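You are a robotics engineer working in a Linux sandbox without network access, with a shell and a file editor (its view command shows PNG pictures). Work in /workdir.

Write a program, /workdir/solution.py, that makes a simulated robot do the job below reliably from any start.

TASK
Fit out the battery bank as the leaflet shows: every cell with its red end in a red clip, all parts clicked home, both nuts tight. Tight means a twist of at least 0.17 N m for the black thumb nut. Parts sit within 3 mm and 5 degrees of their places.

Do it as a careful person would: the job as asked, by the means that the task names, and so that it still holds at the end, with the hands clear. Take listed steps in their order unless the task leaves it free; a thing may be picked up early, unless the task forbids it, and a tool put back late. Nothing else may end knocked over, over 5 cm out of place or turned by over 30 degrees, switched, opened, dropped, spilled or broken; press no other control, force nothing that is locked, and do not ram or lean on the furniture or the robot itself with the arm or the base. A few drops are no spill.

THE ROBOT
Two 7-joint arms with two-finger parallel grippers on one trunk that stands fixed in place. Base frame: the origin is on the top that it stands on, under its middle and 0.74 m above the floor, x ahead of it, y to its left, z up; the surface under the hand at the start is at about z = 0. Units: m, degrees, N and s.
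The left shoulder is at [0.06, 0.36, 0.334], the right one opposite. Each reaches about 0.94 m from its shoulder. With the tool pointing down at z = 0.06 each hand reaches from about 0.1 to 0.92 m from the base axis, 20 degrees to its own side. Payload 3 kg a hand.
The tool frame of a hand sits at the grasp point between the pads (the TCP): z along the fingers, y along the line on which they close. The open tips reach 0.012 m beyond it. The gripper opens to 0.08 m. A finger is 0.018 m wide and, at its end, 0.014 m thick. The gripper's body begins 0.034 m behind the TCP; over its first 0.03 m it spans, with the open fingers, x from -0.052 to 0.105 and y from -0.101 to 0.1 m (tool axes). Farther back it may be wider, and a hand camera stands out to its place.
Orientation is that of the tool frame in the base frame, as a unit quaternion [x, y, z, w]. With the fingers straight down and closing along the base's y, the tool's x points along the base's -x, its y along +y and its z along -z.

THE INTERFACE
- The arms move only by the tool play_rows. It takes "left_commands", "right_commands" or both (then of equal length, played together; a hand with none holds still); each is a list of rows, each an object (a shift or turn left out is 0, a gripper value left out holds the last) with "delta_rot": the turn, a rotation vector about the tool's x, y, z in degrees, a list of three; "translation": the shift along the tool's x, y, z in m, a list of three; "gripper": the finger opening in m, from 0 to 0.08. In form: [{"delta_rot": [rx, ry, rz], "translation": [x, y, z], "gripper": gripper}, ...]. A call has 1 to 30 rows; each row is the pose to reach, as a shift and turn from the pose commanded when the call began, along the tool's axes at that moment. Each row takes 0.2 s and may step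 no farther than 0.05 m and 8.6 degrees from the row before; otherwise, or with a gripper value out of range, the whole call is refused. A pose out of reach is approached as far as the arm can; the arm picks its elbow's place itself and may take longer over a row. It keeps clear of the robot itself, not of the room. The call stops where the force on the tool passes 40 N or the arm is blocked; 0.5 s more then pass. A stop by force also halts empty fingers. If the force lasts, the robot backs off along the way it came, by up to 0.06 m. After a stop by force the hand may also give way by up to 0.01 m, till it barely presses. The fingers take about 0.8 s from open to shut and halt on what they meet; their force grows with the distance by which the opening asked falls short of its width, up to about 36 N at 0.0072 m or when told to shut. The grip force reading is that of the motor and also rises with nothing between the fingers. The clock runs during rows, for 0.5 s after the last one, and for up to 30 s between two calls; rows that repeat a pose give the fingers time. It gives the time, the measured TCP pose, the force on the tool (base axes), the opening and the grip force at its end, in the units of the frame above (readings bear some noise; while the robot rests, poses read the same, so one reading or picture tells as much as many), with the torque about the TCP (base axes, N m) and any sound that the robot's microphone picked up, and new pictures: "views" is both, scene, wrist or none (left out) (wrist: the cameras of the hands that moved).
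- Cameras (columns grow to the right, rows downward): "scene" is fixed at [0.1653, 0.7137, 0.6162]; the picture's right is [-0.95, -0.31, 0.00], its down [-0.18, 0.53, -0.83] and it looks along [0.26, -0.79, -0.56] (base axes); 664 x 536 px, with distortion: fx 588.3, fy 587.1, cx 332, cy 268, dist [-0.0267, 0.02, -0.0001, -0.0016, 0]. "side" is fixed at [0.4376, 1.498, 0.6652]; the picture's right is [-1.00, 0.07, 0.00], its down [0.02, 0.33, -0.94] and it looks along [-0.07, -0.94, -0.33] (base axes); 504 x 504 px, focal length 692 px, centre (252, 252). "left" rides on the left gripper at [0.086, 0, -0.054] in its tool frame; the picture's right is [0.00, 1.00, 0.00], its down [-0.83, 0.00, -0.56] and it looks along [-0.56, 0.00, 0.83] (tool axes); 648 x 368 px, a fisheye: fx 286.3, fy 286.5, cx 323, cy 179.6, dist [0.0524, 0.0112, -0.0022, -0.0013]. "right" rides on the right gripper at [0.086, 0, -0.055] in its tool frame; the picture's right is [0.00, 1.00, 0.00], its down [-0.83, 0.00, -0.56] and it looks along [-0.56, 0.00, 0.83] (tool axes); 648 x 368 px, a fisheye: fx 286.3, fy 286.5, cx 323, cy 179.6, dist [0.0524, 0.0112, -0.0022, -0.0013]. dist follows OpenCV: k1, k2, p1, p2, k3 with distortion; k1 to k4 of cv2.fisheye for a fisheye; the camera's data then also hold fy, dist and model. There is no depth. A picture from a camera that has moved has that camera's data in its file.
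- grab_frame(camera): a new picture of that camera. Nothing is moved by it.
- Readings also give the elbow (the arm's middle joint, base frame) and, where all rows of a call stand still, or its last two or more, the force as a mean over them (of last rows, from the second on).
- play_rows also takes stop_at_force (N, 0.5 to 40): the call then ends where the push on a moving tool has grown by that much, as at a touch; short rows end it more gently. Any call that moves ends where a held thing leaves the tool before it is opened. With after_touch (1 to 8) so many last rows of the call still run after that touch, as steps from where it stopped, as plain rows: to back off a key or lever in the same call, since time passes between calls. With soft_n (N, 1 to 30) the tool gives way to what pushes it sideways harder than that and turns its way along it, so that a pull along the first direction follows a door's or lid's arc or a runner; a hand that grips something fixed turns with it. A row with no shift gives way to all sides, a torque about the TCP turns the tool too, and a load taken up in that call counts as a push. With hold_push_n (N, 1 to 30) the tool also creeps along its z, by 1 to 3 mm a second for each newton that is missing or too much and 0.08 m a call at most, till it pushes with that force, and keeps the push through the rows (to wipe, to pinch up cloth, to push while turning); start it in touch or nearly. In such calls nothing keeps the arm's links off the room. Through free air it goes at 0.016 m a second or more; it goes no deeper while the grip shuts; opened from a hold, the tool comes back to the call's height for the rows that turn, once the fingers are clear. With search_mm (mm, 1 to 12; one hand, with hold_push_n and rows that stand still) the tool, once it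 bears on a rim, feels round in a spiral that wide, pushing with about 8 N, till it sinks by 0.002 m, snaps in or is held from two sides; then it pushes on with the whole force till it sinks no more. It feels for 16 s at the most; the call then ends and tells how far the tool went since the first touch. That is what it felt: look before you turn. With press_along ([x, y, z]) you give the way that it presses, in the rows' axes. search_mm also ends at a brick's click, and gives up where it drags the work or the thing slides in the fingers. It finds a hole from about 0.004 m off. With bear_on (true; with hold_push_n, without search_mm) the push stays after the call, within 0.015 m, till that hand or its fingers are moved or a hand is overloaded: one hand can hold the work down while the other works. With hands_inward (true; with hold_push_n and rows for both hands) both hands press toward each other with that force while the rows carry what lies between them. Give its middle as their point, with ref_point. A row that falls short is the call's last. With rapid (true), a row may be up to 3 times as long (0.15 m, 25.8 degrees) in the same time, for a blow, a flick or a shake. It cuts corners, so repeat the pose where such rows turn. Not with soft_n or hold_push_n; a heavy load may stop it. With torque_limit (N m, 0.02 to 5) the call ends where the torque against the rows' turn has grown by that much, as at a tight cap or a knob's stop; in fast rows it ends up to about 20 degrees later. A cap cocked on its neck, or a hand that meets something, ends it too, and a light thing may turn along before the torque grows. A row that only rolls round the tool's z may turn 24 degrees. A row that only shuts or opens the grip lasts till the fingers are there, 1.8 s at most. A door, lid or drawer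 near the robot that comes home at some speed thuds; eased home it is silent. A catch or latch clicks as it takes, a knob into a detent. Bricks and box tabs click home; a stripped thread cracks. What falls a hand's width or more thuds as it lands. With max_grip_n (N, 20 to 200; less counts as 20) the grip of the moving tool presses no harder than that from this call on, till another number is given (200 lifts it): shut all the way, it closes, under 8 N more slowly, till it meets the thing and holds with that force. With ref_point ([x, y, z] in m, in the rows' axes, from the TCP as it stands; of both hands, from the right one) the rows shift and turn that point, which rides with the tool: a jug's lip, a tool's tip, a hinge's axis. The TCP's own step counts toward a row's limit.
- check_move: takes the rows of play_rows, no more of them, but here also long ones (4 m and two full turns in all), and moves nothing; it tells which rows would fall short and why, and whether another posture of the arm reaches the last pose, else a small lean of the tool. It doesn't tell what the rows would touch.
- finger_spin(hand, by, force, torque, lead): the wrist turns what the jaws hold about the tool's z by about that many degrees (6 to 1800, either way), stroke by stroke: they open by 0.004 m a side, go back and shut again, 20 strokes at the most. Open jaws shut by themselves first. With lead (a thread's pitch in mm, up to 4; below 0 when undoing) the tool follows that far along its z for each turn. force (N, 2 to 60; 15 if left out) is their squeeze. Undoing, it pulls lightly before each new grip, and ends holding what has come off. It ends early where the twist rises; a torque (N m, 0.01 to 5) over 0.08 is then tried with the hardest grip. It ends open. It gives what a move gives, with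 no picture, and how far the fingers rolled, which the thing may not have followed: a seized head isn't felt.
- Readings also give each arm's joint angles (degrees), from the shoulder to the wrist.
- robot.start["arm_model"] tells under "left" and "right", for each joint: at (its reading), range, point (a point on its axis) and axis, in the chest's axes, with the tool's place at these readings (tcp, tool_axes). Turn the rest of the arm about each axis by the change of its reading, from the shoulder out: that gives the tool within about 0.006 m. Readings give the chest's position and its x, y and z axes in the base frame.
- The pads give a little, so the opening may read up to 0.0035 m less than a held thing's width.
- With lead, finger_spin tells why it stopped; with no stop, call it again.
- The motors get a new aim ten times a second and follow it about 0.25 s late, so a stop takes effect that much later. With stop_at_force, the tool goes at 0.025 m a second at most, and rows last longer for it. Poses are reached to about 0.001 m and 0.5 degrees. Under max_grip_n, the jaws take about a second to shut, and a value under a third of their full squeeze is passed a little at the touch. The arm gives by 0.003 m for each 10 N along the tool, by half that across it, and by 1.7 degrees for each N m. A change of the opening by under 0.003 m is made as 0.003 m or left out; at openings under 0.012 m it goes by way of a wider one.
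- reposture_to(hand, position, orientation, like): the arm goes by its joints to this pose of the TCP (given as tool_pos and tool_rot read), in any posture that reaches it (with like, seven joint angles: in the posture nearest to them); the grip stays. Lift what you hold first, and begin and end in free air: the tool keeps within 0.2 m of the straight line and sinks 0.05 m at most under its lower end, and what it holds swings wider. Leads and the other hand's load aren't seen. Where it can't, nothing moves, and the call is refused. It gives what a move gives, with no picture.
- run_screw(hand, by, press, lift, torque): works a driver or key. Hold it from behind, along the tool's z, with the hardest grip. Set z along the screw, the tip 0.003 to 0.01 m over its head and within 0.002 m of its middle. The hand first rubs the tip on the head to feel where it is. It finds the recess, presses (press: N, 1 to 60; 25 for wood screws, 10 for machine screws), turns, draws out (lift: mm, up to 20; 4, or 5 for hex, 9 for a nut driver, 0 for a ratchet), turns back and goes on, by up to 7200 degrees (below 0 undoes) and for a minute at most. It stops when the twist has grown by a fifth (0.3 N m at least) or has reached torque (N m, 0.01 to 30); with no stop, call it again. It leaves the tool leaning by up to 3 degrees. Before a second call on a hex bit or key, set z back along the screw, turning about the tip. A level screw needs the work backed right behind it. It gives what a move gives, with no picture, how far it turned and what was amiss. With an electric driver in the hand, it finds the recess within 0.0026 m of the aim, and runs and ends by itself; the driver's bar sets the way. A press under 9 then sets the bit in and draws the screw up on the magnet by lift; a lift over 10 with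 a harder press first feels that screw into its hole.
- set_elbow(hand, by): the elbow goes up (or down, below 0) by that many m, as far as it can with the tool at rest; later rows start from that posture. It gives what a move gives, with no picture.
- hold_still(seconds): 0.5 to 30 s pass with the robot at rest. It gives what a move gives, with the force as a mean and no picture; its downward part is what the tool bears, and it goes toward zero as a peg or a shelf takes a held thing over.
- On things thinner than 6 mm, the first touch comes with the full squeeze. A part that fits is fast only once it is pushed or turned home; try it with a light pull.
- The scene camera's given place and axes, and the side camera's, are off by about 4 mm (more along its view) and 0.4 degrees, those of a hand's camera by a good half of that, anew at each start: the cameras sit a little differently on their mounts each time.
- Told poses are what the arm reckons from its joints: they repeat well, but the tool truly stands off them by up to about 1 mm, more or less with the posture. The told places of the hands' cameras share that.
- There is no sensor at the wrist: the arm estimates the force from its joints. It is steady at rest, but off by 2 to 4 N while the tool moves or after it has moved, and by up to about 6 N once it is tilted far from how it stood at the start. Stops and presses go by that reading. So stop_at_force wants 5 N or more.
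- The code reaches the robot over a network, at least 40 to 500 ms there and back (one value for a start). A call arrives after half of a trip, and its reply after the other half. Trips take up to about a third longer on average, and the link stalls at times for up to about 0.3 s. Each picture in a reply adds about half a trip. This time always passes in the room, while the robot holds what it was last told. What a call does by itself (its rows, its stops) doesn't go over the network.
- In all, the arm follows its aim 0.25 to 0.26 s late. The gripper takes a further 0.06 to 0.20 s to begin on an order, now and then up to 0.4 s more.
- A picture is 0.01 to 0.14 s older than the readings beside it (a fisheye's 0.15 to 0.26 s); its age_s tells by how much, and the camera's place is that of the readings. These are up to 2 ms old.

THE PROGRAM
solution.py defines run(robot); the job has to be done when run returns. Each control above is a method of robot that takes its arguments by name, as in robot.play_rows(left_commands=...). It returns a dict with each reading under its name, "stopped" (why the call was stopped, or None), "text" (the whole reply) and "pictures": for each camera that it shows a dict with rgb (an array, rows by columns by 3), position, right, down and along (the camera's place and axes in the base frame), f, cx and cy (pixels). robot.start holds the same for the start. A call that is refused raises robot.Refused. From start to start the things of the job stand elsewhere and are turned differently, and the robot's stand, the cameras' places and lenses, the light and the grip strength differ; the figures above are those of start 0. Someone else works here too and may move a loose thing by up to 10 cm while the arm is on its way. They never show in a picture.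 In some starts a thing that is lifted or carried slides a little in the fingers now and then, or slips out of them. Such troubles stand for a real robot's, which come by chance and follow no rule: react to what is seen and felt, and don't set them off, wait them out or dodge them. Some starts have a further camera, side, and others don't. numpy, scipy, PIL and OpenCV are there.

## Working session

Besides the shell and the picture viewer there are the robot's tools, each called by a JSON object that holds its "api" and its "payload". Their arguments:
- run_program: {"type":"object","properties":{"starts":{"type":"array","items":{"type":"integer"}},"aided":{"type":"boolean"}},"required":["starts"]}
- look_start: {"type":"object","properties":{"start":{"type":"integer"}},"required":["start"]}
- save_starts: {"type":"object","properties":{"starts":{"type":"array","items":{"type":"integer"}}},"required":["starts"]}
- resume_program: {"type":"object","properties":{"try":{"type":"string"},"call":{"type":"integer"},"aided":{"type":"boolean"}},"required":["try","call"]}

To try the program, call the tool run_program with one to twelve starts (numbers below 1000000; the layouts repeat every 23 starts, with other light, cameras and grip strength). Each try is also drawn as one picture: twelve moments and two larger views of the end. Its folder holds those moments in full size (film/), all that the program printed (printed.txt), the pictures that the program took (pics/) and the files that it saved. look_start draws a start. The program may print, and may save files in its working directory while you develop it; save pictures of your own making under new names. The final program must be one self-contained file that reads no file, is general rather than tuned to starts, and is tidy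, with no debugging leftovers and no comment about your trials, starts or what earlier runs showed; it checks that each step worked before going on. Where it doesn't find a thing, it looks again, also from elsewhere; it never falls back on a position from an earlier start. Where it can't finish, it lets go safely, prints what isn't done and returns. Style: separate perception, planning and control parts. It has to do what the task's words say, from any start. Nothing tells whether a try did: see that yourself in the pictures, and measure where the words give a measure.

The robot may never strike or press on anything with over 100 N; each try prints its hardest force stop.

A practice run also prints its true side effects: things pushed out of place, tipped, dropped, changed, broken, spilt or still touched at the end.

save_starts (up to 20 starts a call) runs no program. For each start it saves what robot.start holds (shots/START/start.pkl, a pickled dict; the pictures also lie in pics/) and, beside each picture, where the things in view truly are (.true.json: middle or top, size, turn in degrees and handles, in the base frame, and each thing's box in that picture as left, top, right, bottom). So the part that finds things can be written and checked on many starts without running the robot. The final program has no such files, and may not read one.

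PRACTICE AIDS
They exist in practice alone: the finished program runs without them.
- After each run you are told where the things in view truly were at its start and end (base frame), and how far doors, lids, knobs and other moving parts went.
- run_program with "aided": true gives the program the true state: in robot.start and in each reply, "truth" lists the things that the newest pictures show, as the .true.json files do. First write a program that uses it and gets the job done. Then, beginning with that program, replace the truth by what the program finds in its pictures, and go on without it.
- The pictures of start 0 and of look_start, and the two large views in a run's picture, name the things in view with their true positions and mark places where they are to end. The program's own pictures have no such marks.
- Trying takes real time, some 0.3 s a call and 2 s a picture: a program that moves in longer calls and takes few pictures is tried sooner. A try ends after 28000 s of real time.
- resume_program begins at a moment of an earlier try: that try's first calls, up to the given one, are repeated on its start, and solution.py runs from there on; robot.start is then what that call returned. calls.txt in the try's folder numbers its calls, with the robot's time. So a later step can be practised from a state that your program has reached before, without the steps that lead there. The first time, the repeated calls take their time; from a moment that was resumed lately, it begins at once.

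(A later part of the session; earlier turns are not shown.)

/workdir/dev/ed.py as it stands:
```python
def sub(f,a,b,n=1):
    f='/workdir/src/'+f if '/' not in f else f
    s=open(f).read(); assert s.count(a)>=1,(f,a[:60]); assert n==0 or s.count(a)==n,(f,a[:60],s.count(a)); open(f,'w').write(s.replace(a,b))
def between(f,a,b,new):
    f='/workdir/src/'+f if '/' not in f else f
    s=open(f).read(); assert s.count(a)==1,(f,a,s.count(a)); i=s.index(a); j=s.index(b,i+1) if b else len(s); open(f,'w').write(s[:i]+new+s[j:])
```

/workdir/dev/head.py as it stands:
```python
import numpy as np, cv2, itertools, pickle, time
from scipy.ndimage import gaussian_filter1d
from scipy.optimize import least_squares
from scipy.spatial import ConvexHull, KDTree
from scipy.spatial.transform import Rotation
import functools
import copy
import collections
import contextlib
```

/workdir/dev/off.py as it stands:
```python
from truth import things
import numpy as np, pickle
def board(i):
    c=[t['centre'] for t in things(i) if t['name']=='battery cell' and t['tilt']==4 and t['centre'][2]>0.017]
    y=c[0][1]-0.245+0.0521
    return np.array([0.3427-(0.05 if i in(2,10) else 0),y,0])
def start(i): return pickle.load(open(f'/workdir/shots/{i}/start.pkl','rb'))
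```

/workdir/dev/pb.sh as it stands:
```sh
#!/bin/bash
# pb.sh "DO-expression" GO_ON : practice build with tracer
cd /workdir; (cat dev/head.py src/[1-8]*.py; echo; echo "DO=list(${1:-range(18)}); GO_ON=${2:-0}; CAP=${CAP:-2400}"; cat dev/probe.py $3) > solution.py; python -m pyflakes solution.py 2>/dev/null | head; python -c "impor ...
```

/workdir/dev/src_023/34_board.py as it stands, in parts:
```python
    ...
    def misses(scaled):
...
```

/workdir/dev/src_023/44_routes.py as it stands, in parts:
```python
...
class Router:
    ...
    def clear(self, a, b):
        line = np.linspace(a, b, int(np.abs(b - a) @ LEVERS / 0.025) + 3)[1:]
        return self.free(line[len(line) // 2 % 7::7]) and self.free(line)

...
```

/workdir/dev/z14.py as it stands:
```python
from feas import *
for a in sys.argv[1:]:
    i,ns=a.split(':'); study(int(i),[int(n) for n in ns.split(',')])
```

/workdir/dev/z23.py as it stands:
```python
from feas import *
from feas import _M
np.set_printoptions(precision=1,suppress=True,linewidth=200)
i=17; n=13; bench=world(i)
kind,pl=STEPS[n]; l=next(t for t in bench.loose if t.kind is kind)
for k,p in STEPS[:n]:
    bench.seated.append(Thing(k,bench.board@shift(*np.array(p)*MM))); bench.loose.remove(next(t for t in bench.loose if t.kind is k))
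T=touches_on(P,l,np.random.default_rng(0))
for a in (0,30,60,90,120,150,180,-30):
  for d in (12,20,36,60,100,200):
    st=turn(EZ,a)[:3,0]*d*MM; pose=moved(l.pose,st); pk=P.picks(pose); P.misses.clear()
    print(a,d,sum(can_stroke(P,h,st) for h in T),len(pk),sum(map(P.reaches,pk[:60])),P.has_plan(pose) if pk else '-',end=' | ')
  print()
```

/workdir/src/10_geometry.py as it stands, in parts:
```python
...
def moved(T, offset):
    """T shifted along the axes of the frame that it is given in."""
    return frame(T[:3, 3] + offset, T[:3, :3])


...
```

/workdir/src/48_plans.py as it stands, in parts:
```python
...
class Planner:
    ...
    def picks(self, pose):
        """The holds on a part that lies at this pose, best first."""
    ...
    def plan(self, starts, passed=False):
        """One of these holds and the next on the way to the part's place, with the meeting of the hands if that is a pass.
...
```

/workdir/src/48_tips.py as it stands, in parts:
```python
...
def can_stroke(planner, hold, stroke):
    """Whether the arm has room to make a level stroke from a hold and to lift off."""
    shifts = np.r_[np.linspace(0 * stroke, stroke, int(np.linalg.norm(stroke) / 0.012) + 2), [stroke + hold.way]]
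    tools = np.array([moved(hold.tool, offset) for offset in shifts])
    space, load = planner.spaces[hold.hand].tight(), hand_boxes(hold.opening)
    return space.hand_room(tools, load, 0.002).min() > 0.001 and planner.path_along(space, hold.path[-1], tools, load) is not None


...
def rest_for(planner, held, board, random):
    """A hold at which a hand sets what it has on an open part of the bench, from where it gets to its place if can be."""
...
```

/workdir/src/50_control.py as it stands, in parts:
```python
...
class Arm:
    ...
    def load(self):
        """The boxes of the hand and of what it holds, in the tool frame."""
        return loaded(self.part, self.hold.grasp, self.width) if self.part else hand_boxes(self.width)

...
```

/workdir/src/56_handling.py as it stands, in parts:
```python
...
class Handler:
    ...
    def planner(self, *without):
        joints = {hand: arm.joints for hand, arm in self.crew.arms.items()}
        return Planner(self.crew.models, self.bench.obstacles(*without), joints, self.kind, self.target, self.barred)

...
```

```bash
cd /workdir/dev; export OMP_NUM_THREADS=1 OPENBLAS_NUM_THREADS=1; (head -8 z22.py; tail -n +8 z23.py) > z24.py; python z24.py
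```

```text
0 12 19 0 0 - | 0 20 13 2 1 False | 0 36 10 2 1 False | 0 60 0 0 0 - | 0 100 0 0 0 - | 0 200 0 0 0 - | 
30 12 19 0 0 - | 30 20 14 2 1 False | 30 36 11 2 1 False | 30 60 3 0 0 - | 30 100 0 0 0 - | 30 200 0 0 0 - | 
60 12 22 0 0 - | 60 20 21 0 0 - | 60 36 13 2 1 False | 60 60 10 2 1 False | 60 100 5 0 0 - | 60 200 0 0 0 - | 
90 12 24 0 0 - | 90 20 24 0 0 - | 90 36 24 0 0 - | 90 60 21 0 0 - | 90 100 21 0 0 - | 90 200 14 0 0 - | 
120 12 24 2 1 False | 120 20 21 2 1 False | 120 36 19 2 1 False | 120 60 11 2 1 False | 120 100 3 0 0 - | 120 200 0 0 0 - | 
150 12 21 2 1 False | 150 20 20 2 1 False | 150 36 17 2 1 False | 150 60 6 0 0 - | 150 100 0 0 0 - | 150 200 0 0 0 - | 
180 12 24 2 1 False | 180 20 19 2 1 False | 180 36 17 2 1 False | 180 60 12 0 0 - | 180 100 0 0 0 - | 180 200 0 0 0 - | 
-30 12 19 0 0 - | -30 20 13 0 0 - | -30 36 10 2 1 False | -30 60 1 4 2 False | -30 100 0 2 1 False | -30 200 0 2 0 False | 
```

```bash
cd /workdir/dev; export OMP_NUM_THREADS=1 OPENBLAS_NUM_THREADS=1; python - <<'E'
from ed import *
between('48_tips.py',"            if found and not planner.picks(","def rest_for(",'''            picks = planner.picks(moved(thing.pose, stroke))
            hold = (picks or not found) and next((hold for hold in touches if can_stroke(planner, hold, stroke)), None)
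            planner.misses.clear()
            if hold and planner.plan(picks)[0]:
                return hold, stroke
            if hold:
                found.append((cramped[0, 0] - cramped[free][k] + 9 * any(map(planner.reaches, picks)), hold, stroke))
    gain, *drag = max(found, key=lambda option: option[0], default=[0])
    return drag if gain > 0.3 else None


''')
E
python z14.py 17:13 & python z14.py 4:13 > /tmp/o2; wait; cat /tmp/o2
```

```text
17 yef:<524 r0:27 stage[179 180] lrl0/0>[56]
4 yef:<131 r6o:108 lrl0/0>[42]
```

```bash
cd /workdir; export OMP_NUM_THREADS=1 OPENBLAS_NUM_THREADS=1
CAP=3400 dev/pb.sh "range(18)" 1; cp -r src dev/src_026; cd dev; (nohup python feas.py 0 1 2 3 4 5 6 7 8 9 10 11 12 13 14 15 16 17 18 19 20 21 22 > /tmp/feas2.txt 2>&1 &)
```

```text
(no output)
```

{"api": "run_program", "payload": {"starts": [56,27,78,48], "aided": true}}

```text
start 56: the program ran to its end; ended at 3401 s after 1230 calls; force stops 10, the hardest at 40 N; side effects: bank link is still touched; picture: runs/026_start56/film.png
truly, at the start (base frame, m): cell cover middle [0.444, -0.429, 0.011], turned -85.0 degrees; yellow fuse middle [0.123, -0.751, 0.005], turned 38.0 degrees; green fuse middle [0.085, -0.567, 0.005], turned -105.0 degrees; orange fuse middle [0.415, -0.864, 0.005], turned 27.0 degrees; blue fuse middle [0.143, -0.667, 0.005], turned 104.0 degrees; black relay middle [0.488, -0.816, 0.014], turned 156.0 degrees; purple relay middle [0.097, -0.495, 0.014], turned 115.0 degrees; volt meter middle [0.046, -0.77, 0.014], turned 67.0 degrees; charging module middle [0.435, -0.619, 0.013], turned -53.0 degrees; isolator link middle [0.273, -0.81, 0.008], turned 120.0 degrees; battery cell middle [0.139, -0.219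, 0.011], turned 34.0 degrees; battery cell middle [0.25, -0.205, 0.018], turned 90.0 degrees; battery cell middle [0.29, -0.205, 0.018], turned -90.0 degrees; battery cell middle [0.328, -0.205, 0.018], turned -90.0 degrees; battery cell middle [0.366, -0.205, 0.018], turned 90.0 degrees; battery cell middle [0.443, -0.283, 0.011], turned 7.0 degrees
truly, at the end (base frame, m): cell cover middle [0.293, -0.398, 0.059], turned 90.0 degrees; yellow fuse middle [0.208, -0.318, 0.032], turned 90.0 degrees; green fuse middle [0.207, -0.348, 0.032], turned 90.0 degrees; orange fuse middle [0.207, -0.378, 0.032], turned 90.0 degrees; blue fuse middle [0.207, -0.408, 0.032], turned -90.0 degrees; black relay middle [0.325, -0.536, 0.034], turned -90.0 degrees; purple relay middle [0.325, -0.585, 0.034], turned -90.0 degrees; volt meter middle [0.267, -0.56, 0.03], turned -90.0 degrees; charging module middle [0.207, -0.56, 0.031], turned -90.0 degrees; isolator link middle [0.498, -0.791, 0.008], turned -91.0 degrees; battery cell middle [0.293, -0.358, 0.029], turned -90.0 degrees; battery cell middle [0.329, -0.438, 0.029], turned -90.0 degrees; battery cell middle [0.329, -0.358, 0.029], turned -90.0 degrees; battery cell middle [0.293, -0.438, 0.029], turned -90.0 degrees; battery cell middle [0.257, -0.358, 0.029], turned -90.0 degrees; battery cell middle [0.257, -0.438, 0.029], turned -90.0 degrees
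Trying again: the right arm has no room to turn the nut.
Trying again: the right arm has no room to turn the nut.
Trying again: the right arm has no room to turn the nut.
Trying again: the isolator link did not find its way in.
Trying again: the isolator link did not find its way in.
Trying again: the isolator link did not find its way in.
Trying again: the isolator link did not find its way in.
Trying again: the isolator link did not find its way in.
Trying again: the isolator link did not find its way in.
Trying again: the isolator link did not find its way in.
Trying again: the isolator link did not find its way in.
Traceback (most recent call last):
  File "solution.py", line 2306, in grip
    self.play([np.zeros(6)], opening)
    ~~~~~~~~~^^^^^^^^^^^^^^^^^^^^^^^^
  File "solution.py", line 2281, in play
    self.read(self.robot.play_rows(**{self.hand + "_commands": rows}, **options), aim)
              ~~~~~~~~~~~~~~~~~~~~^^^^^^^^^^^^^^^^^^^^^^^^^^^^^^^^^^^^^^^^^^^^^^
  File "solution.py", line 2954, in g
    if _S['t']>CAP: raise SystemError('time cap')
                    ^^^^^^^^^^^^^^^^^^^^^^^^^^^^^
SystemError: time cap
0:76 1:72 2:38 3:43 4:121 5:53 6:54 7:412 8:296 9:125 10:114 11:51 12:149 13:79 14:193 15:99 16:122 | t 3401 pics 196 cpu 723

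start 27: the program ran to its end; ended at 10 s after 5 calls; force stops 1, the hardest at 79 N; side effects: none; picture: runs/026_start27/film.png
truly, at the start (base frame, m): cell cover middle [0.497, -0.268, 0.011], turned -87.0 degrees; yellow fuse middle [0.192, -0.355, 0.005], turned 101.0 degrees; green fuse middle [0.266, -0.703, 0.005], turned 137.0 degrees; orange fuse middle [0.511, -0.623, 0.005], turned 20.0 degrees; blue fuse middle [0.55, -0.508, 0.005], turned -122.0 degrees; black relay middle [0.171, -0.452, 0.014], turned -21.0 degrees; purple relay middle [0.135, -0.596, 0.014], turned -154.0 degrees; volt meter middle [0.446, -0.465, 0.013], turned -136.0 degrees; charging module middle [0.379, -0.726, 0.015], turned 174.0 degrees; isolator link middle [0.205, -0.694, 0.008], turned 71.0 degrees; battery cell middle [0.108, 0.009, 0.011], turned 31.0 degrees; battery cell middle [0.3, -0.055, 0.018], turned 90.0 degrees; battery cell middle [0.34, -0.055, 0.018], turned -90.0 degrees; battery cell middle [0.378, -0.055, 0.018], turned -90.0 degrees; battery cell middle [0.399, -0.113, 0.01], turned -176.0 degrees; battery cell middle [0.532, -0.029, 0.011], turned 97.0 degrees
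truly, at the end (base frame, m): cell cover middle [0.497, -0.268, 0.011], turned -87.0 degrees; yellow fuse middle [0.192, -0.355, 0.005], turned 101.0 degrees; green fuse middle [0.266, -0.703, 0.005], turned 137.0 degrees; orange fuse middle [0.511, -0.623, 0.005], turned 20.0 degrees; blue fuse middle [0.55, -0.508, 0.005], turned -122.0 degrees; black relay middle [0.171, -0.452, 0.014], turned -21.0 degrees; purple relay middle [0.135, -0.596, 0.014], turned -154.0 degrees; volt meter middle [0.446, -0.465, 0.013], turned -136.0 degrees; charging module middle [0.379, -0.726, 0.015], turned 174.0 degrees; isolator link middle [0.205, -0.694, 0.008], turned 71.0 degrees; battery cell middle [0.108, 0.009, 0.011], turned 31.0 degrees; battery cell middle [0.3, -0.055, 0.018], turned 90.0 degrees; battery cell middle [0.34, -0.055, 0.018], turned -90.0 degrees; battery cell middle [0.378, -0.055, 0.018], turned -90.0 degrees; battery cell middle [0.399, -0.113, 0.01], turned -176.0 degrees; battery cell middle [0.532, -0.029, 0.011], turned 97.0 degrees
Stopped: the right arm was stopped on its way. Not done: cell, cell, cell, cell, cell, cell, cover, nut, nut, black relay, purple relay, volt meter, charging module, yellow fuse, green fuse, orange fuse, blue fuse, isolator link.
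 | t 10 pics 0 cpu 1

start 78: the program ran to its end; ended at 2387 s after 883 calls; force stops 2, the hardest at 40 N; side effects: none; picture: runs/026_start78/film.png
truly, at the start (base frame, m): cell cover middle [0.485, -0.489, 0.011], turned -89.0 degrees; yellow fuse middle [0.426, -0.673, 0.005], turned 99.0 degrees; green fuse middle [0.378, -0.883, 0.005], turned -43.0 degrees; orange fuse middle [0.162, -0.449, 0.005], turned -102.0 degrees; blue fuse middle [0.178, -0.657, 0.005], turned 86.0 degrees; black relay middle [0.137, -0.771, 0.014], turned -48.0 degrees; purple relay middle [0.438, -0.874, 0.014], turned -62.0 degrees; volt meter middle [0.435, -0.633, 0.014], turned -4.0 degrees; charging module middle [0.534, -0.737, 0.015], turned 71.0 degrees; isolator link middle [0.243, -0.685, 0.008], turned -176.0 degrees; battery cell middle [0.209, -0.24, 0.015], turned 7.0 degrees; battery cell middle [0.3, -0.255, 0.018], turned 90.0 degrees; battery cell middle [0.34, -0.255, 0.018], turned -90.0 degrees; battery cell middle [0.378, -0.255, 0.018], turned -90.0 degrees; battery cell middle [0.416, -0.255, 0.018], turned 90.0 degrees; battery cell middle [0.439, -0.352, 0.01], turned -47.0 degrees
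truly, at the end (base frame, m): cell cover middle [0.342, -0.448, 0.059], turned -90.0 degrees; yellow fuse middle [0.257, -0.368, 0.032], turned 90.0 degrees; green fuse middle [0.257, -0.398, 0.032], turned -90.0 degrees; orange fuse middle [0.257, -0.428, 0.033], turned -90.0 degrees; blue fuse middle [0.257, -0.458, 0.032], turned -90.0 degrees; black relay middle [0.375, -0.586, 0.034], turned -90.0 degrees; purple relay middle [0.375, -0.636, 0.035], turned -89.0 degrees; volt meter middle [0.317, -0.61, 0.03], turned -90.0 degrees; charging module middle [0.257, -0.61, 0.031], turned -90.0 degrees; isolator link middle [0.257, -0.512, 0.036], turned 90.0 degrees; battery cell middle [0.307, -0.408, 0.029], turned -90.0 degrees; battery cell middle [0.343, -0.488, 0.029], turned -90.0 degrees; battery cell middle [0.343, -0.408, 0.029], turned -90.0 degrees; battery cell middle [0.379, -0.408, 0.029], turned -90.0 degrees; battery cell middle [0.379, -0.488, 0.029], turned -90.0 degrees; battery cell middle [0.307, -0.488, 0.029], turned -90.0 degrees
Trying again: the right hand did not come to rest on the orange fuse.
Trying again: the right arm has no way to where it is needed.
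All parts are in their places and both nuts are tight.
0:50 1:46 2:59 3:113 4:104 5:32 6:52 7:247 8:274 9:100 10:91 11:101 12:40 13:263 14:91 15:372 16:143 17:135 | t 2387 pics 176 cpu 644

start 48: the program ran to its end; ended at 2647 s after 902 calls; force stops 1, the hardest at 40 N; side effects: none; picture: runs/026_start48/film.png
truly, at the start (base frame, m): cell cover middle [0.452, -0.281, 0.011], turned -88.0 degrees; yellow fuse middle [0.307, -0.533, 0.005], turned 174.0 degrees; green fuse middle [0.371, -0.531, 0.005], turned -22.0 degrees; orange fuse middle [0.018, -0.514, 0.005], turned 135.0 degrees; blue fuse middle [0.263, -0.737, 0.005], turned -121.0 degrees; black relay middle [0.437, -0.472, 0.014], turned -110.0 degrees; purple relay middle [0.075, -0.638, 0.014], turned -172.0 degrees; volt meter middle [0.566, -0.645, 0.014], turned -164.0 degrees; charging module middle [0.496, -0.478, 0.015], turned -143.0 degrees; isolator link middle [0.186, -0.753, 0.008], turned -168.0 degrees; battery cell middle [0.157, -0.104, 0.015], turned 22.0 degrees; battery cell middle [0.25, -0.105, 0.018], turned 90.0 degrees; battery cell middle [0.29, -0.105, 0.018], turned -90.0 degrees; battery cell middle [0.328, -0.105, 0.018], turned -90.0 degrees; battery cell middle [0.366, -0.105, 0.018], turned 90.0 degrees; battery cell middle [0.473, -0.139, 0.011], turned -121.0 degrees
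truly, at the end (base frame, m): cell cover middle [0.294, -0.299, 0.059], turned -90.0 degrees; yellow fuse middle [0.207, -0.218, 0.032], turned 90.0 degrees; green fuse middle [0.429, -0.536, 0.011], turned 105.0 degrees; orange fuse middle [0.207, -0.278, 0.032], turned 90.0 degrees; blue fuse middle [0.207, -0.308, 0.032], turned 90.0 degrees; black relay middle [0.325, -0.436, 0.034], turned -90.0 degrees; purple relay middle [0.325, -0.485, 0.034], turned -90.0 degrees; volt meter middle [0.267, -0.46, 0.03], turned -90.0 degrees; charging module middle [0.207, -0.46, 0.031], turned -90.0 degrees; isolator link middle [0.207, -0.362, 0.036], turned -90.0 degrees; battery cell middle [0.293, -0.258, 0.029], turned -90.0 degrees; battery cell middle [0.329, -0.338, 0.028], turned -90.0 degrees; battery cell middle [0.256, -0.338, 0.029], turned -90.0 degrees; battery cell middle [0.293, -0.338, 0.029], turned -90.0 degrees; battery cell middle [0.257, -0.258, 0.029], turned -90.0 degrees; battery cell middle [0.329, -0.258, 0.029], turned -90.0 degrees
Trying again: the cover did not find its way in.
Trying again: the right arm has no way to where it is needed.
Trying again: the right arm has no way to where it is needed.
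Trying again: the left arm has no way to where it is needed.
Trying again: the left arm has no way to where it is needed.
Trying again: the left arm has no way to where it is needed.
Trying again: the left arm has no way to where it is needed.
Trying again: the left arm has no way to where it is needed.
Trying again: the left arm has no way to where it is needed.
Trying again: the left arm has no way to where it is needed.
Trying again: the left arm has no way to where it is needed.
Trying again: the left arm has no way to where it is needed.
Trying again: the left arm has no way to where it is needed.
Trying again: the left arm has no way to where it is needed.
Trying again: the left arm has no way to where it is needed.
Trying again: the left arm has no way to where it is needed.
the green fuse could not be put in its place
Trying again: the orange fuse could not be brought to its place as it was held.
All parts are in their places and both nuts are tight.
0:137 1:32 2:36 3:37 4:119 5:30 6:61 7:283 8:361 9:88 10:135 11:65 12:50 13:211 14:FAIL 15:289 16:98 17:94 | t 2647 pics 160 cpu 894
```

```bash
cd /workdir; cat /tmp/feas2.txt | cut -c1-250; cat runs/026_start27/log.txt | cut -c1-250; cat runs/026_start27/calls.txt | cut -c1-200; cat dev/lg.sh
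```

```text
0 yef:rlr0/0[15] isl:rl7/14[14]
1 cec:rl0/0[19] isl:<147 r0:100 rl37/0>[50]
2 yef:<305 r8:28 rlr0/30>[33] grf:<348 r0:92 rlr30/0>[36]
3 nun:NONE yef:rl14/0[19] grf:<115 r41o:211 rl14/0>[82] orf:rl14/0[23] blf:rlr0/30[13] isl:rlr7/0[21]
4 cec:<372 r45:20 lr45/0>[20] pur:rl29/30[33] chm:r14/15[25] yef:<131 r6o:108 lrl0/0>[49] blf:<511 stage[ 229 -426] rlr0/15>[56]
5 blr:rlr14/0[13] grf:<305 l4o:36 rl29/14>[16]
6 
7 cec:rl15/0[14] blr:rlr30/0[59] pur:<136 r39:211 rl15/29>[25] chm:r15/15[22] orf:rl14/0[15] blf:rl15/0[13]
8 nun:<599 r34o:108 r0/0>[14] blr:<169 r4:100 rlr30/0>[44] yef:rl14/0[21] grf:rl0/30[24] isl:rlr7/0[16]
9 yef:<486 stage[227 247] lrl0/0>[42] grf:rl14/0[13] orf:<133 r41o:212 rlr0/15>[71] blf:rlr0/14[13]
10 cec:lr15/14[19] chm:rlr15/15[16] grf:<204 stage[163 125] lrl14/15>[17] LEAN isl:rlr22/0[15]
11 cec:<649 r6:212 l0/0>[26] yef:<249 l4:140 lrl10/0>[21] grf:lrl0/0[17] blf:<399 r4:100 rl29/14>[9]
12 orf:<114 r52o:76 rl29/15>[24] blf:<231 r0:84 rl15/0>[39] isl:<445 r0:76 rl7/0>[10]
13 blr:<212 r4:44 rlr15/0>[149] vom:lrl14/0[14] orf:<157 r4:84 rl14/0>[32]
14 orf:<507 r0:20 rlr30/15>[54] blf:rlr0/14[15] isl:rlr7/14[18]
15 blr:<151 l6o:139 rl14/0>[40] yef:<311 stage[ 153 -179] lr14/0>[23] orf:<144 l14:132 lr30/14>[54]
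16 vom:rl15/0[12] chm:r14/15[45] orf:<119 r46o:123 rl14/0>[34]
17 pur:<154 r4:211 rlr0/0>[53] yef:<524 r0:27 stage[179 180] lrl0/0>[71] grf:rl14/0[14] orf:rlr0/14[22] blf:rl29/14[14] isl:rlr7/15[15]
18 pur:lrl15/0[15] vom:rlr29/0[18] yef:<131 r6o:212 lrl0/0>[48]
19 cec:lr0/0[13] blr:lr14/0[21] pur:<141 r45:196 rl14/0>[38] vom:r14/14[13] blf:<385 r8:92 rl15/0>[20]
20 
21 yef:<125 r36o:212 rl14/0>[87] grf:<481 r0:20 rl14/0>[44] orf:rl14/0[16] blf:rl14/0[14] isl:rlr37/0[16]
22 blr:<151 r6:60 rlr45/0>[104] chm:r5/15[15] grf:<123 r54o:164 lr14/0>[26] blf:<224 r0:92 rl14/0>[50]
  #1 2 repo l  p [366.8 360.5 491.2] f [ 0.4  1.9 -0.5] w 80.0 [ -1 -45   0 135   0  90  40] 
  #2 4 repo r  p [  57.8 -683.1  274.4] f [ 0.3 -0.1 -1. ] w 80.0 [-91 -33   4 158  -5  61 -79] 
  #3 6 repo r  p [ 195.8 -755.3  293.1] f [-0.8  4.8 -1.1] w 80.0 [-81 -21  14 147 -12  52 -60] {'stopped': 'the force on the tool passed its limit at 79 N (the readings are from ', 'stopped (right hand)': 'the force on the tool passed its limit at 7
  #4 8 repo r  p [ 412.8 -651.9  298.7] f [-1.4 -0.9 -0.4] w 80.0 [-37 -14  -2 140  -1  52 -72] 
  #5 10 repo r  p [ 367.1 -359.9  491.6] f [-0.6  0.4 -0.4] w 80.0 [  1 -45   0 135   0  90 -45] 
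1 2.3 s reposture_to
2 3.9 s reposture_to
3 5.6 s reposture_to
4 7.9 s reposture_to
5 10.0 s reposture_to
#!/bin/bash
# lg.sh RUN STEP [lines] [skip] : compact log of a step
awk "/=== step $2 /{f=1} /=== step $(($2+1)) /{f=0} f" /workdir/runs/$1/log.txt | grep -v " repo .*\] *$" | sed -e "s/'stop_at_force'/saf/; s/the force on the tool changed by as much as was asked[^']*/F/; s/array(//; s/'//g; s/  */ /g; s/\[ /[/g" | cut -c1-170 | tail -n +${4:-1} | head -${3:-50}
```

View /workdir/runs/026_start27/film.png

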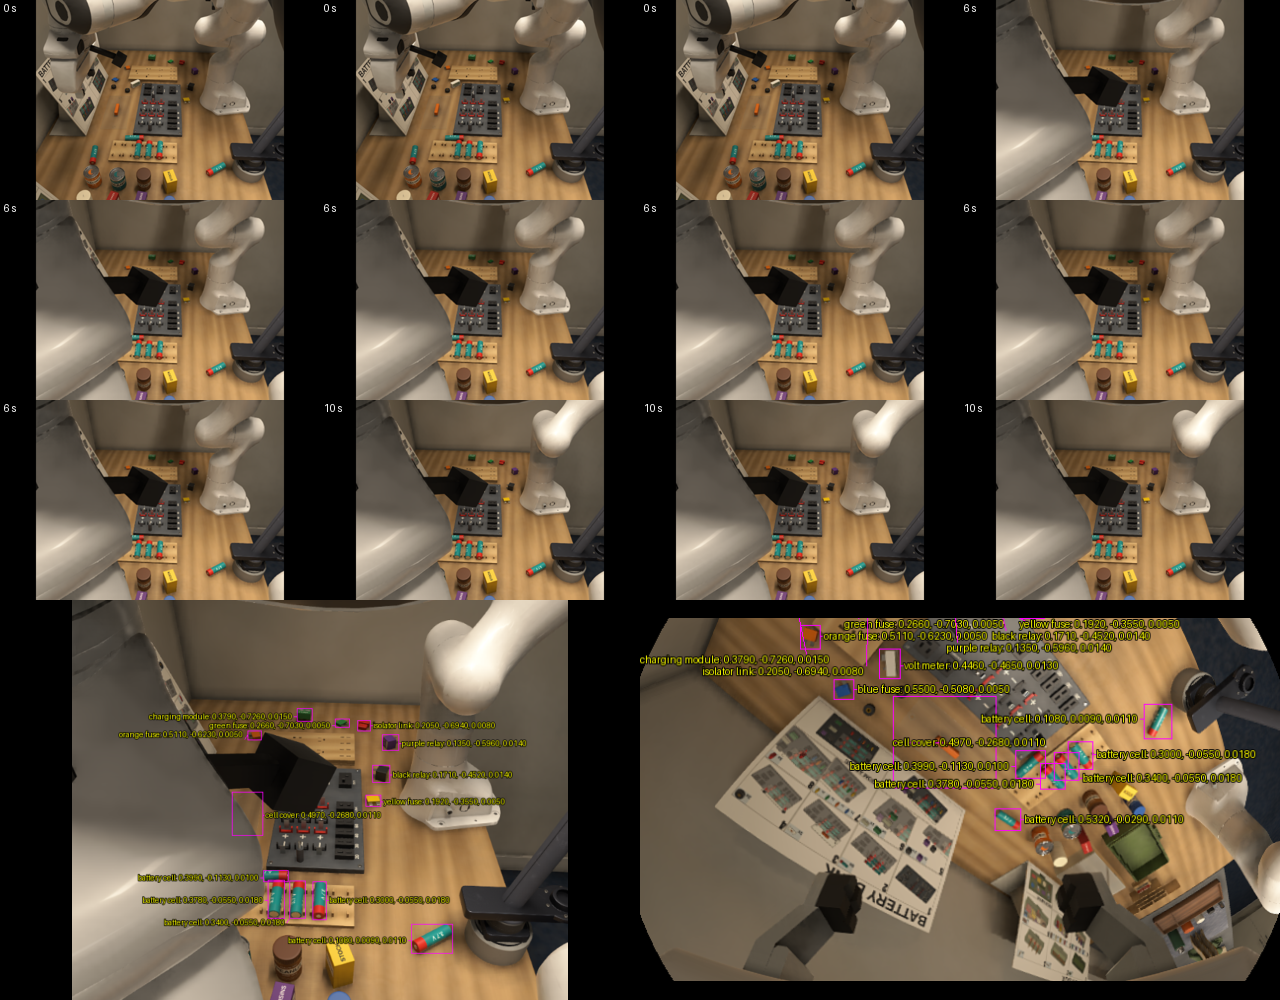

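```bash
cd /workdir/dev; export OMP_NUM_THREADS=1 OPENBLAS_NUM_THREADS=1; cat > z25.py <<'E'
from ld import *
from ld import _M
np.set_printoptions(precision=0,suppress=True,linewidth=200)
for i in range(23):
    s=pickle.load(open(f'../shots/{i}/start.pkl','rb')); B=pickle.load(open(f'cal/{i}.pkl','rb'))[0]
    print(i,B[:2,3]*1000,'L',np.array(s['left_joint angles']),np.array(s['left_tool_pos'])*1000,'R',np.array(s['right_joint angles']),np.array(s['right_tool_pos'])*1000)
E
python z25.py; cat ../src/34_board.py | sed -n 1,75p
```

```text
0 [342.  53.] L [ 16.   7.   5. 116.  -1.  56.  21.] [598. 158. 287.] R [  5.   2.   3. 118.  -0.  61.   8.] [ 608. -280.  324.]
1 [343. -48.] L [ 28.   5.   4. 109.  -0.  66.  32.] [557.  56. 352.] R [-25. -24.   0. 140.   0.  65. -25.] [ 437. -534.  361.]
2 [ 293. -297.] L [34. 26.  5. 83. -2. 71. 39.] [606. -62. 331.] R [-14. -30.   1. 156.   1.  54. -13.] [ 412. -436.  282.]
3 [ 343. -348.] L [40. 25.  1. 88. -0. 67. 41.] [574. -89. 305.] R [-29. -36.  -2. 147.  -1.  69. -30.] [ 366. -543.  372.]
4 [ 342. -247.] L [ 30.  10.  13. 100.  -2.  70.  44.] [512. -55. 368.] R [-10. -39.   0. 155.   0.  64. -10.] [ 389. -419.  332.]
5 [343.  53.] L [  8.  -6.  10. 136.   1.  50.  18.] [519. 205. 265.] R [  3.   0.  -0. 118.   0.  62.   2.] [ 609. -338.  332.]
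6 [343.  51.] L [ 20.   7.   5. 115.  -1.  58.  25.] [584. 120. 297.] R [  2. -29.   8. 148.   5.  61.   7.] [ 436. -286.  326.]
7 [ 343. -248.] L [33. 12.  4. 97. -1. 70. 38.] [559. -16. 367.] R [-24. -39.   0. 155.   0.  64. -24.] [ 366. -498.  330.]
8 [ 343. -348.] L [ 33.  20.   7. 100.  -3.  61.  41.] [558. -51. 282.] R [-88. -22.  -1. 143.  -0.  59. -88.] [  70. -780.  325.]
9 [ 344. -449.] L [36. 20.  5. 99. -2. 62. 41.] [557. -57. 289.] R [-88. -24.  -1. 138.  -0.  66. -88.] [  69. -780.  369.]
10 [ 292. -399.] L [ 36.   6.   4. 120.  -0.  54.  41.] [485.  -5. 278.] R [-89. -17.   0. 147.   0.  50. -89.] [  70. -780.  270.]
11 [343.  52.] L [ 20.   8.   4. 103.  -1.  70.  24.] [608. 115. 372.] R [  1. -26.   1. 150.   0.  56.   1.] [ 447. -348.  300.]
12 [343. -48.] L [ 11.  32.  38.  92. -21.  64.  55.] [562. -97. 264.] R [  2. -53. -25. 164. -22.  67.  -5.] [ 322. -473.  298.]
13 [343. -47.] L [ 29.  11.   4. 105.  -1.  64.  33.] [577.  36. 327.] R [ -8. -26.   1. 150.   0.  57.  -7.] [ 445. -407.  305.]
14 [ 343. -447.] L [34. 19.  7. 90. -2. 71. 42.] [559. -68. 355.] R [-23. -34.   0. 148.   0.  66. -23.] [ 396. -500.  352.]
15 [343.  51.] L [ 13.   4.   5. 108.  -0.  68.  18.] [609. 184. 371.] R [  5.  -9.   4. 123.   1.  66.   9.] [ 558. -278.  368.]
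16 [343. -48.] L [ 36.   8.   4. 105.  -0.  67.  40.] [524. -17. 355.] R [-11. -28.   0. 146.  -0.  62. -11.] [ 445. -433.  340.]
17 [ 343. -448.] L [36. 16.  4. 94. -1. 70. 40.] [558. -45. 359.] R [-88. -24.  -1. 138.  -0.  66. -88.] [  69. -780.  371.]
18 [343.  53.] L [ 13.   2.   5. 117.  -0.  61.  18.] [592. 191. 323.] R [  5.  -2.   2. 118.   0.  65.   6.] [ 596. -302.  357.]
19 [342. -48.] L [ 30.  15.   4. 106.  -1.  59.  35.] [573.   9. 284.] R [ -1. -42.  -2. 157.  -1.  65.  -2.] [ 379. -375.  328.]
20 [344.  52.] L [ 11.   7.   6. 106.  -1.  68.  17.] [628. 188. 361.] R [ -0.  -8.   3. 132.   0.  55.   3.] [ 549. -334.  300.]
21 [ 343. -348.] L [ 14.  30.  36.  92. -19.  65.  55.] [ 550. -106.  276.] R [-20. -22.   0. 144.   0.  58. -20.] [ 450. -498.  320.]
22 [343. -49.] L [ 35.   8.   4. 105.  -1.  67.  39.] [528. -13. 354.] R [-13. -47.  -3. 158.  -2.  70. -14.] [ 349. -447.  345.]


# ======================================================================================
# Perception: the board, and the cameras' true places
# ======================================================================================

# A finger pad as its hand's camera sees it (mm): the front face's x, and on that plane the pad's back
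# (from its gripping face), its tip and the far edge of its heel.
PAD_FRONT, PAD_BACK, PAD_TIP, PAD_HEEL = 9.0, 9.15, 8.5, -15.45


def find_board(views):
    """The board's frame, roughly: a dark grey plate on wood, with two rows of red clips."""
    cell = 0.005
    xs, ys = np.arange(-0.2, 1.0, cell), np.arange(-1.0, 1.0, cell)
    total, count = np.zeros((len(xs), len(ys), 2), np.float32), 0.3
    for view in views:
        hue = hues(view)
        looks = np.dstack([np.clip(0.5 - 4 * (hue[..., 0] - hue[..., 1] - 0.3), -1, 1) * (hue[..., 2] < 0),
                           np.clip(4 * (hue[..., 0] + hue[..., 1] - 0.15), 0, 1)]).astype(np.float32)
        looks[hue[..., 0] - hue[..., 1] > 0.45, 0] = -1
        plan, valid = view.plan(np.eye(4), xs, ys, BOARD_TOP * MM, looks)
        total, count = total + plan * valid[..., None], count + valid[..., None]
    plan = (total / count).astype(np.float32)
    span = np.arange(-52, 53) * cell
    plate = BOARD.solids[0]
    best = (-np.inf, None)
    for yaw in range(0, 360, 4):
        local = np.stack(np.broadcast_arrays(span[:, None], span[None, :]), -1) @ turn(EZ, yaw)[:2, :2]
        outside = np.maximum(plate.low[:2] - local, local - plate.high[:2]).max(-1)
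        clips = (np.abs(local[..., 0]) < 0.05) & (np.abs(np.abs(local[..., 1] + 0.03) - 0.04) < 0.01)
        inner, rim = (outside < 0) & ~clips, (outside > 0) & (outside < 0.03)
        pattern = np.dstack([inner / inner.sum() - rim / rim.sum(), clips / clips.sum()]).astype(np.float32)
        match = cv2.matchTemplate(plan, pattern, cv2.TM_CCORR)
        i, j = np.unravel_index(match.argmax(), match.shape)
        if match[i, j] > best[0]:
            best = match[i, j], shift(xs[i + 52], ys[j + 52]) @ turn(EZ, yaw)
    if best[0] < 1.2:
        return None
    upright = near_pose(best[1], [0.02, 0.02, 1e-4, 1e-4, 1e-4, 0.1])
    return refine(views, BOARD, best[1], (5, 4, 3, 2), upright, ["plate"])[0]


def sight_marks(view, board, reach):
    """The white marks that a picture shows within reach of where they should be: rows of point and pixel."""
    cell = 0.3 * MM
    along = np.abs(np.arange(-27, 28) * cell)
    minus = np.outer(along < 6 * MM, along < 1.3 * MM)
    span = np.arange(-int(reach / cell) - 27, int(reach / cell) + 28) * cell
    found = []
    for x, y, plus in MARKS:
        point = np.array([x, y, BOARD_TOP + 0.1]) * MM
        tips = point + np.array([(6, 0, 0), (-6, 0, 0), (0, 6 * plus, 0), (0, -6 * plus, 0)]) * MM
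        if BOARD.hides(tips, apply(inv(board), view.eye)).any() or not view.sees(apply(board, tips)).all():
            continue
        plan = view.plan(board, point[0] + span, point[1] + span, point[2])[0][..., 1]
        pattern = cv2.GaussianBlur((minus | (minus.T & plus)).astype(np.float32), (0, 0), 1.7)
        match = cv2.matchTemplate(np.ascontiguousarray(plan), pattern, cv2.TM_CCOEFF_NORMED)
        i, j = np.unravel_index(match[1:-1, 1:-1].argmax(), np.subtract(match.shape, 2))
        if match[i + 1, j + 1] > 0.85 and match[i + 1, j + 1] == match.max():
            peak = [k + 28 + 0.5 * (a - c) / (a - 2 * b + c)
                    for k, (a, b, c) in ((i, match[i:i + 3, j + 1]), (j, match[i + 1, j:j + 3]))]
            found.append(np.r_[point, view.project(apply(board, point + np.r_[span[0] + np.array(peak) * cell, 0]))])
    return np.reshape(found, (-1, 5))


def sight_pads(views, mount, opening):
    """Edges of the finger pads in a hand's pictures: rows of pixel, axis across the edge, and its place on that axis.

    Places are those on the plane of the pads' front faces, in the tool frame.
    """
    ys, zs = np.arange(-10, 18, 0.1) * MM + opening / 2, np.arange(-24, 18, 0.1) * MM
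    mean = np.log(np.mean([view.rgb for view in views], (0, 3)) + 5).astype(np.float32)

    def rise(profile, places):
```

```bash
cd /workdir; dev/lg.sh 026_start56 17 90
```

```text
=== step 17 isolator link call 763 t 2175
inspect isolator link [-20.1 -407.1 9.3] -> isolator link [-21.6 -408.6 7.4] cr 1.08 lead 764 flat 1 err [-0.3 -0.6 0.1] tilt 97/96 4.3s view 773
plan isolator link 78 [(r, 30, 40, 22), (l, 30, None, False)] 15.5s
last look isolator link view 775 [-0.4 0.8 0. ] q 0.83 err [-0.6 0.2 0.1] tilt 97/96
 #776 2222 play r {saf: 8, n: 6, d: [-19.3, -0.4, 46. ])} p [-19.7 -410.8 22.2] f [-1.4 -0.5 0.3] w 40.0 
 #777 2223 play r {grip: 0.0} p [-19.8 -410.8 22.3] f [-1.3 -0.5 0.3] w 28.8 
 #778 2225 play r {n: 7, d: [18.6, 0.1, -46.4])} p [-20.6 -410.8 72.2] f [-0.7 -0.1 0. ] w 28.8 
plan isolator link 1 [(r, 30, None, False), (l, 30, None, False)] 13.0s
held isolator link view 781 [-0.7 -0.1 0.1 0.1 1. -0. ] q 0.70 err [-0.9 -0.2 -0.4] tilt 140/139 0.7s
 #782 2250 play l {grip: 41.0} p [71.9 758.2 491.1] f [-1. 1.3 -0.5] w 41.0 
last look isolator link view 785 [-0.5 0.8 -0.4] q 0.51 err [-1.4 0.6 -0.8] tilt 140/139
 #786 2260 play l {saf: 8, n: 6, d: [-0.4, 0.5, 49.1])} p [91.6 233.5 198.4] f [-0.7 0.1 1.3] w 41.0 
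 #787 2261 play l {grip: 0.0} p [91.7 233.6 198.4] f [-0.7 -0.4 1.5] w 29.2 
 #788 2262 play r {grip: 41.0} p [92.5 202.6 198.7] f [-0.8 0.2 -0.7] w 40.7 
 #789 2264 play r {n: 6, d: [-0. , -0.1, -50. ])} p [96.2 151.9 203.9] f [-1.9 1.2 0.4] w 40.7 
plan isolator link 1 [(l, 30, None, False), (r, 16, None, False)] 11.9s
 #792 REFUSED reposture_to left it found no way there; nothing moved [20. 20. 43. 127. 65. 8. -96.]
held isolator link view 795 [-0.6 0.1 -0.5 0.2 0.7 0. ] q 0.57 err [-0.7 -0.6 0.3] tilt 81/81 0.7s
 #796 2292 play r {grip: 27.0} p [73.7 38.2 491. ] f [1.1 0.4 -0.2] w 26.6 
last look isolator link view 799 [0. -0.4 -0.5] q 0.44 err [-0.7 -1. -0.2] tilt 81/81
 #800 2300 play r {saf: 8, n: 6, d: [-0. , -0.5, 50.1])} p [86.6 222. 188.6] f [-0.3 1.1 -1.4] w 26.6 
 #801 2301 play r {grip: 0.0} p [86.7 221.6 188.2] f [-0.7 0.6 -2.5] w 15.1 
 #802 2302 play l {grip: 41.0} p [86.6 232.7 200.1] f [0.2 -0.1 -0.1] w 41.0 
 #803 2304 play l {n: 6, d: [0. , 0.2, -50. ])} p [86.6 264.9 238.2] f [-0.8 -1.4 0.5] w 41.0 
plan isolator link 1 [(r, 16, None, False), (r, 16, 26, 0)] 0.1s
 #811 REFUSED reposture_to right it found no way there; nothing moved [-55. -0. 18. 163. 151. -5. 9.]
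 #813 REFUSED reposture_to right it found no way there; nothing moved [-55. -0. 18. 163. 151. -5. 9.]
held isolator link view 819 [-0.4 -0.1 1. 0.1 5.6 -0.1] q 0.80 err [-1.3 0.2 -0.6] tilt 6/0 0.5s
plan isolator link 1 [(r, 16, None, False), (l, 30, None, False)] 13.1s
 #821 REFUSED reposture_to right it found no way there; nothing moved [-43. 2. 19. 160. 116. 45. 33.]
held isolator link view 826 [0.1 0. -0.7 0.2 -2.6 0.1] q 0.67 err [-0.6 -0.5 -0.8] tilt 96/95 0.5s
last look isolator link view 832 [-1.1 -0.5 -0.3] q 0.25 err [-1.7 -1. -1.1] tilt 96/95
 #833 2374 play l {saf: 8, n: 6, d: [0.1, 1. , 51.1])} p [86.1 225.2 193.4] f [0.3 0.1 0.3] w 41.0 
 #834 2376 play l {grip: 0.0} p [86.4 225.2 193.5] f [1.7 -0.3 0.7] w 29.5 
 #835 2377 play r {grip: 27.0} p [88. 221. 190.4] f [-1.4 0.4 0.7] w 27.0 
 #836 2379 play r {n: 6, d: [0. , -0.1, -50. ])} p [87.6 171. 186.3] f [-0.3 1. -0.3] w 27.0 
plan isolator link 1 [(l, 30, None, False), (r, 16, None, False)] 11.4s
held isolator link view 840 [-1.7 0.6 -1.6 0.1 -0.2 0. ] q 0.64 err [-1.7 0.8 -1.4] tilt 95/94 0.5s
last look isolator link view 843 [0.2 0.1 0.3] q 0.48 err [-1.5 0.9 -1.1] tilt 95/94
 #844 2404 play r {saf: 8, n: 6, d: [0.9, -0.1, 50.3])} p [86.1 223.7 190.1] f [-1. 1.3 0.2] w 27.0 
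 #845 2405 play r {grip: 0.0} p [86.6 224.2 190.4] f [-0.8 0.9 0.9] w 15.5 
 #846 2406 play l {grip: 41.0} p [86.6 226.5 194. ] f [0.1 0.8 0.8] w 41.4 
 #847 2408 play l {n: 6, d: [0.1, 0. , -50. ])} p [86.3 268.4 222.4] f [-0.4 0.5 0.6] w 41.4 
plan isolator link 1 [(r, 16, None, False), (r, 16, 26, 0)] 0.1s
 #854 REFUSED reposture_to right it found no way there; nothing moved [-60. -9. 22. 166. 157. -8. -1.]
 #856 REFUSED reposture_to right it found no way there; nothing moved [-60. -9. 22. 166. 157. -8. -1.]
held isolator link view 860 [-0.5 -0.1 -2.2 -0.2 -0.3 -0. ] q 0.82 err [-2.8 0.7 0.1] tilt 0/3 0.6s
socket [-1. -0.2 0. ]
 #861 2437 play r {saf: 8, n: 2, d: [-0.4, 0.3, 17.5])} p [-86.3 -64.1 44.6] f [-0.9 -1.6 1.6] w 15.5 
 #862 2440 play r {saf: 24, n: 15, d: [-0.2, 0.1, 25.8])} p [-86.4 -64.2 38.5] f [-0.1 -0.7 1.6] w 15.5 {stopped: F}
 #863 2441 play r {n: 4, d: [0.2, -0. , -20.9])} p [-86.2 -64.6 58.9] f [-0.7 0. -0.7] w 15.1 
held isolator link view 864 [0.3 -0.1 0. -0.2 0.7 -0. ] q 0.80 err [-1.9 0. 0. ] tilt 1/2 0.7s
socket [-0.8 -0.2 0. ]
 #865 2444 play r {saf: 8, n: 2, d: [-0.4, -0.3, 14.5])} p [-86.8 -64. 44.2] f [-1. 1.1 -0.5] w 15.5 
 #866 2446 play r {saf: 6, n: 11, d: [0.1, 0.2, 18.9])} p [-86.7 -64.2 38.4] f [-0.3 0.2 0.4] w 15.5 {stopped: F}
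 #867 2457 play r {hold_push_n: 12, search_mm: 3.0, n: 3, d: [0., 0., 0.])} p [-86.7 -63.8 38.3] f [0.3 0.3 1.5] w 15.1 {stopped: the force on the tool passed its limit a
 #868 2458 play r {saf: 24, n: 11, d: [-0. , 0. , 19.4])} p [-86.4 -63.8 38.3] f [0.6 -1.3 3.3] w 15.1 {stopped: F}
 #869 2460 play r {n: 4, d: [-0. , 0.5, -21.1])} p [-86.8 -64.7 59.4] f [0.2 -0.8 -0.6] w 15.1 
held isolator link view 870 [0.6 0. -0. 0. 1.5 -0.1] q 0.81 err [-1.9 -0.1 0.6] tilt 2/3 0.5s
socket [-1.2 -0.3 0. ]
 #871 2462 play r {saf: 8, n: 2, d: [-0.6, -0.3, 15. ])} p [-87. -64. 44.5] f [-1.2 -0.5 -1.2] w 15.5 
 #872 2464 play r {saf: 6, n: 11, d: [0.7, 0.2, 19.2])} p [-86.7 -64.2 38.8] f [1. -0.6 -0.9] w 15.5 {stopped: F}
 #873 2469 play r {hold_push_n: 12, search_mm: 3.0, n: 3, d: [0., 0., 0.])} p [-86.6 -64. 38.7] f [-0.5 -1.7 -1. ] w 15.1 {stopped: the force on the tool passed its limit
 #874 2471 play r {saf: 24, n: 11, d: [0.7, 0. , 19.8])} p [-86.4 -64.1 38.5] f [-0.5 -1. 0.7] w 15.5 {stopped: F}
 #875 2472 play r {n: 4, d: [-1.6, 0.3, -20.9])} p [-87.4 -64.7 59.9] f [0. 0.6 1. ] w 15.1 
TROUBLE the isolator link did not find its way in 
 #876 2474 play r {saf: 15, n: 5, d: [-1. , -0.2, -30. ])} p [-88. -64.7 89.4] f [0.8 -1. -0.4] w 15.1 
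 #877 2475 play r {grip: 0.0} p [-88. -64.6 89.3] f [0.7 -0.7 -0.5] w 15.1 
plan isolator link 1 [(r, 16, None, False), (l, 30, None, False)] 15.3s
 #878 REFUSED reposture_to right it found no way there; nothing moved [-78. -7. 29. 155. 104. 35. 31.]
held isolator link view 883 [-0.8 0.3 -0.5 -0.3 -4.1 0.1] q 0.73 err [-1.7 -0.7 -1. ] tilt 87/87 0.5s
last look isolator link view 888 [0.8 -0.4 1.2] q 0.64 err [-0.9 -1. 0.2] tilt 87/87
 #889 2519 play l {saf: 8, n: 6, d: [-1.4, 1.1, 49.4])} p [86.1 227.8 194.6] f [0.4 1. 0.7] w 41.4 
 #890 2521 play l {grip: 0.0} p [86.1 227.8 194.7] f [0.1 1.1 0.6] w 29.2 
 #891 2522 play r {grip: 27.0} p [86.8 223. 189.1] f [-0.3 -0.4 -0.9] w 27.4 
 #892 2524 play r {n: 6, d: [-0. , 0.1, -50. ])} p [86.7 173.1 191.8] f [-0.7 -0.3 -0.3] w 27.4 
plan isolator link 1 [(l, 30, None, False), (r, 16, None, False)] 11.4s
held isolator link view 896 [-0.5 0. -0.1 -0.2 -2.1 0.1] q 0.63 err [-0.4 -1.1 1.7] tilt 85/88 0.6s
last look isolator link view 900 [0.6 0.4 0.3] q -0.03 err [0.2 -0.7 1.9] tilt 85/88
 #901 2551 play r {saf: 8, n: 6, d: [-0.7, 0.3, 49.9])} p [87.5 220.4 191.2] f [-0.4 0.7 1.1] w 27.4 
 #902 2552 play r {grip: 0.0} p [87.8 220.4 190.3] f [0. -0.4 0.7] w 15.5 
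 #903 2554 play l {grip: 41.0} p [86.5 228.4 196.2] f [-0.5 0.1 0.7] w 41.0 
 #904 2556 play l {n: 6, d: [0. , 0.2, -50. ])} p [86.1 265. 227.8] f [-0.4 0.3 0.3] w 41.0 
plan isolator link 1 [(r, 16, None, False), (r, 16, 26, 0)] 0.1s
held isolator link view 913 [-0.1 -0.4 0.4 -0.7 3.6 0.4] q 0.76 err [-1.2 0.3 -0.2] tilt 4/2 0.6s
socket [-0.9 -0.1 0. ]
 #914 2584 play r {saf: 8, n: 2, d: [-1. , -0.2, 14.2])} p [-86.4 -64. 48.4] f [0.2 -0.7 -0.8] w 15.1 
 #915 2587 play r {saf: 24, n: 15, d: [1.6, 0.3, 26.3])} p [-85.8 -63.9 39.1] f [-0.1 -0.4 -0.6] w 15.1 {stopped: F}
 #916 2589 play r {saf: 32, n: 11, d: [1.2, 0.1, 19.8])} p [-85.7 -64.1 39. ] f [0.8 -1.7 4.7] w 15.1 {stopped: F}
 #917 2591 play r {n: 4, d: [-2. , 0.3, -23.6])} p [-87.2 -64.2 62.6] f [1.2 -0.6 -0.5] w 15.1 
```

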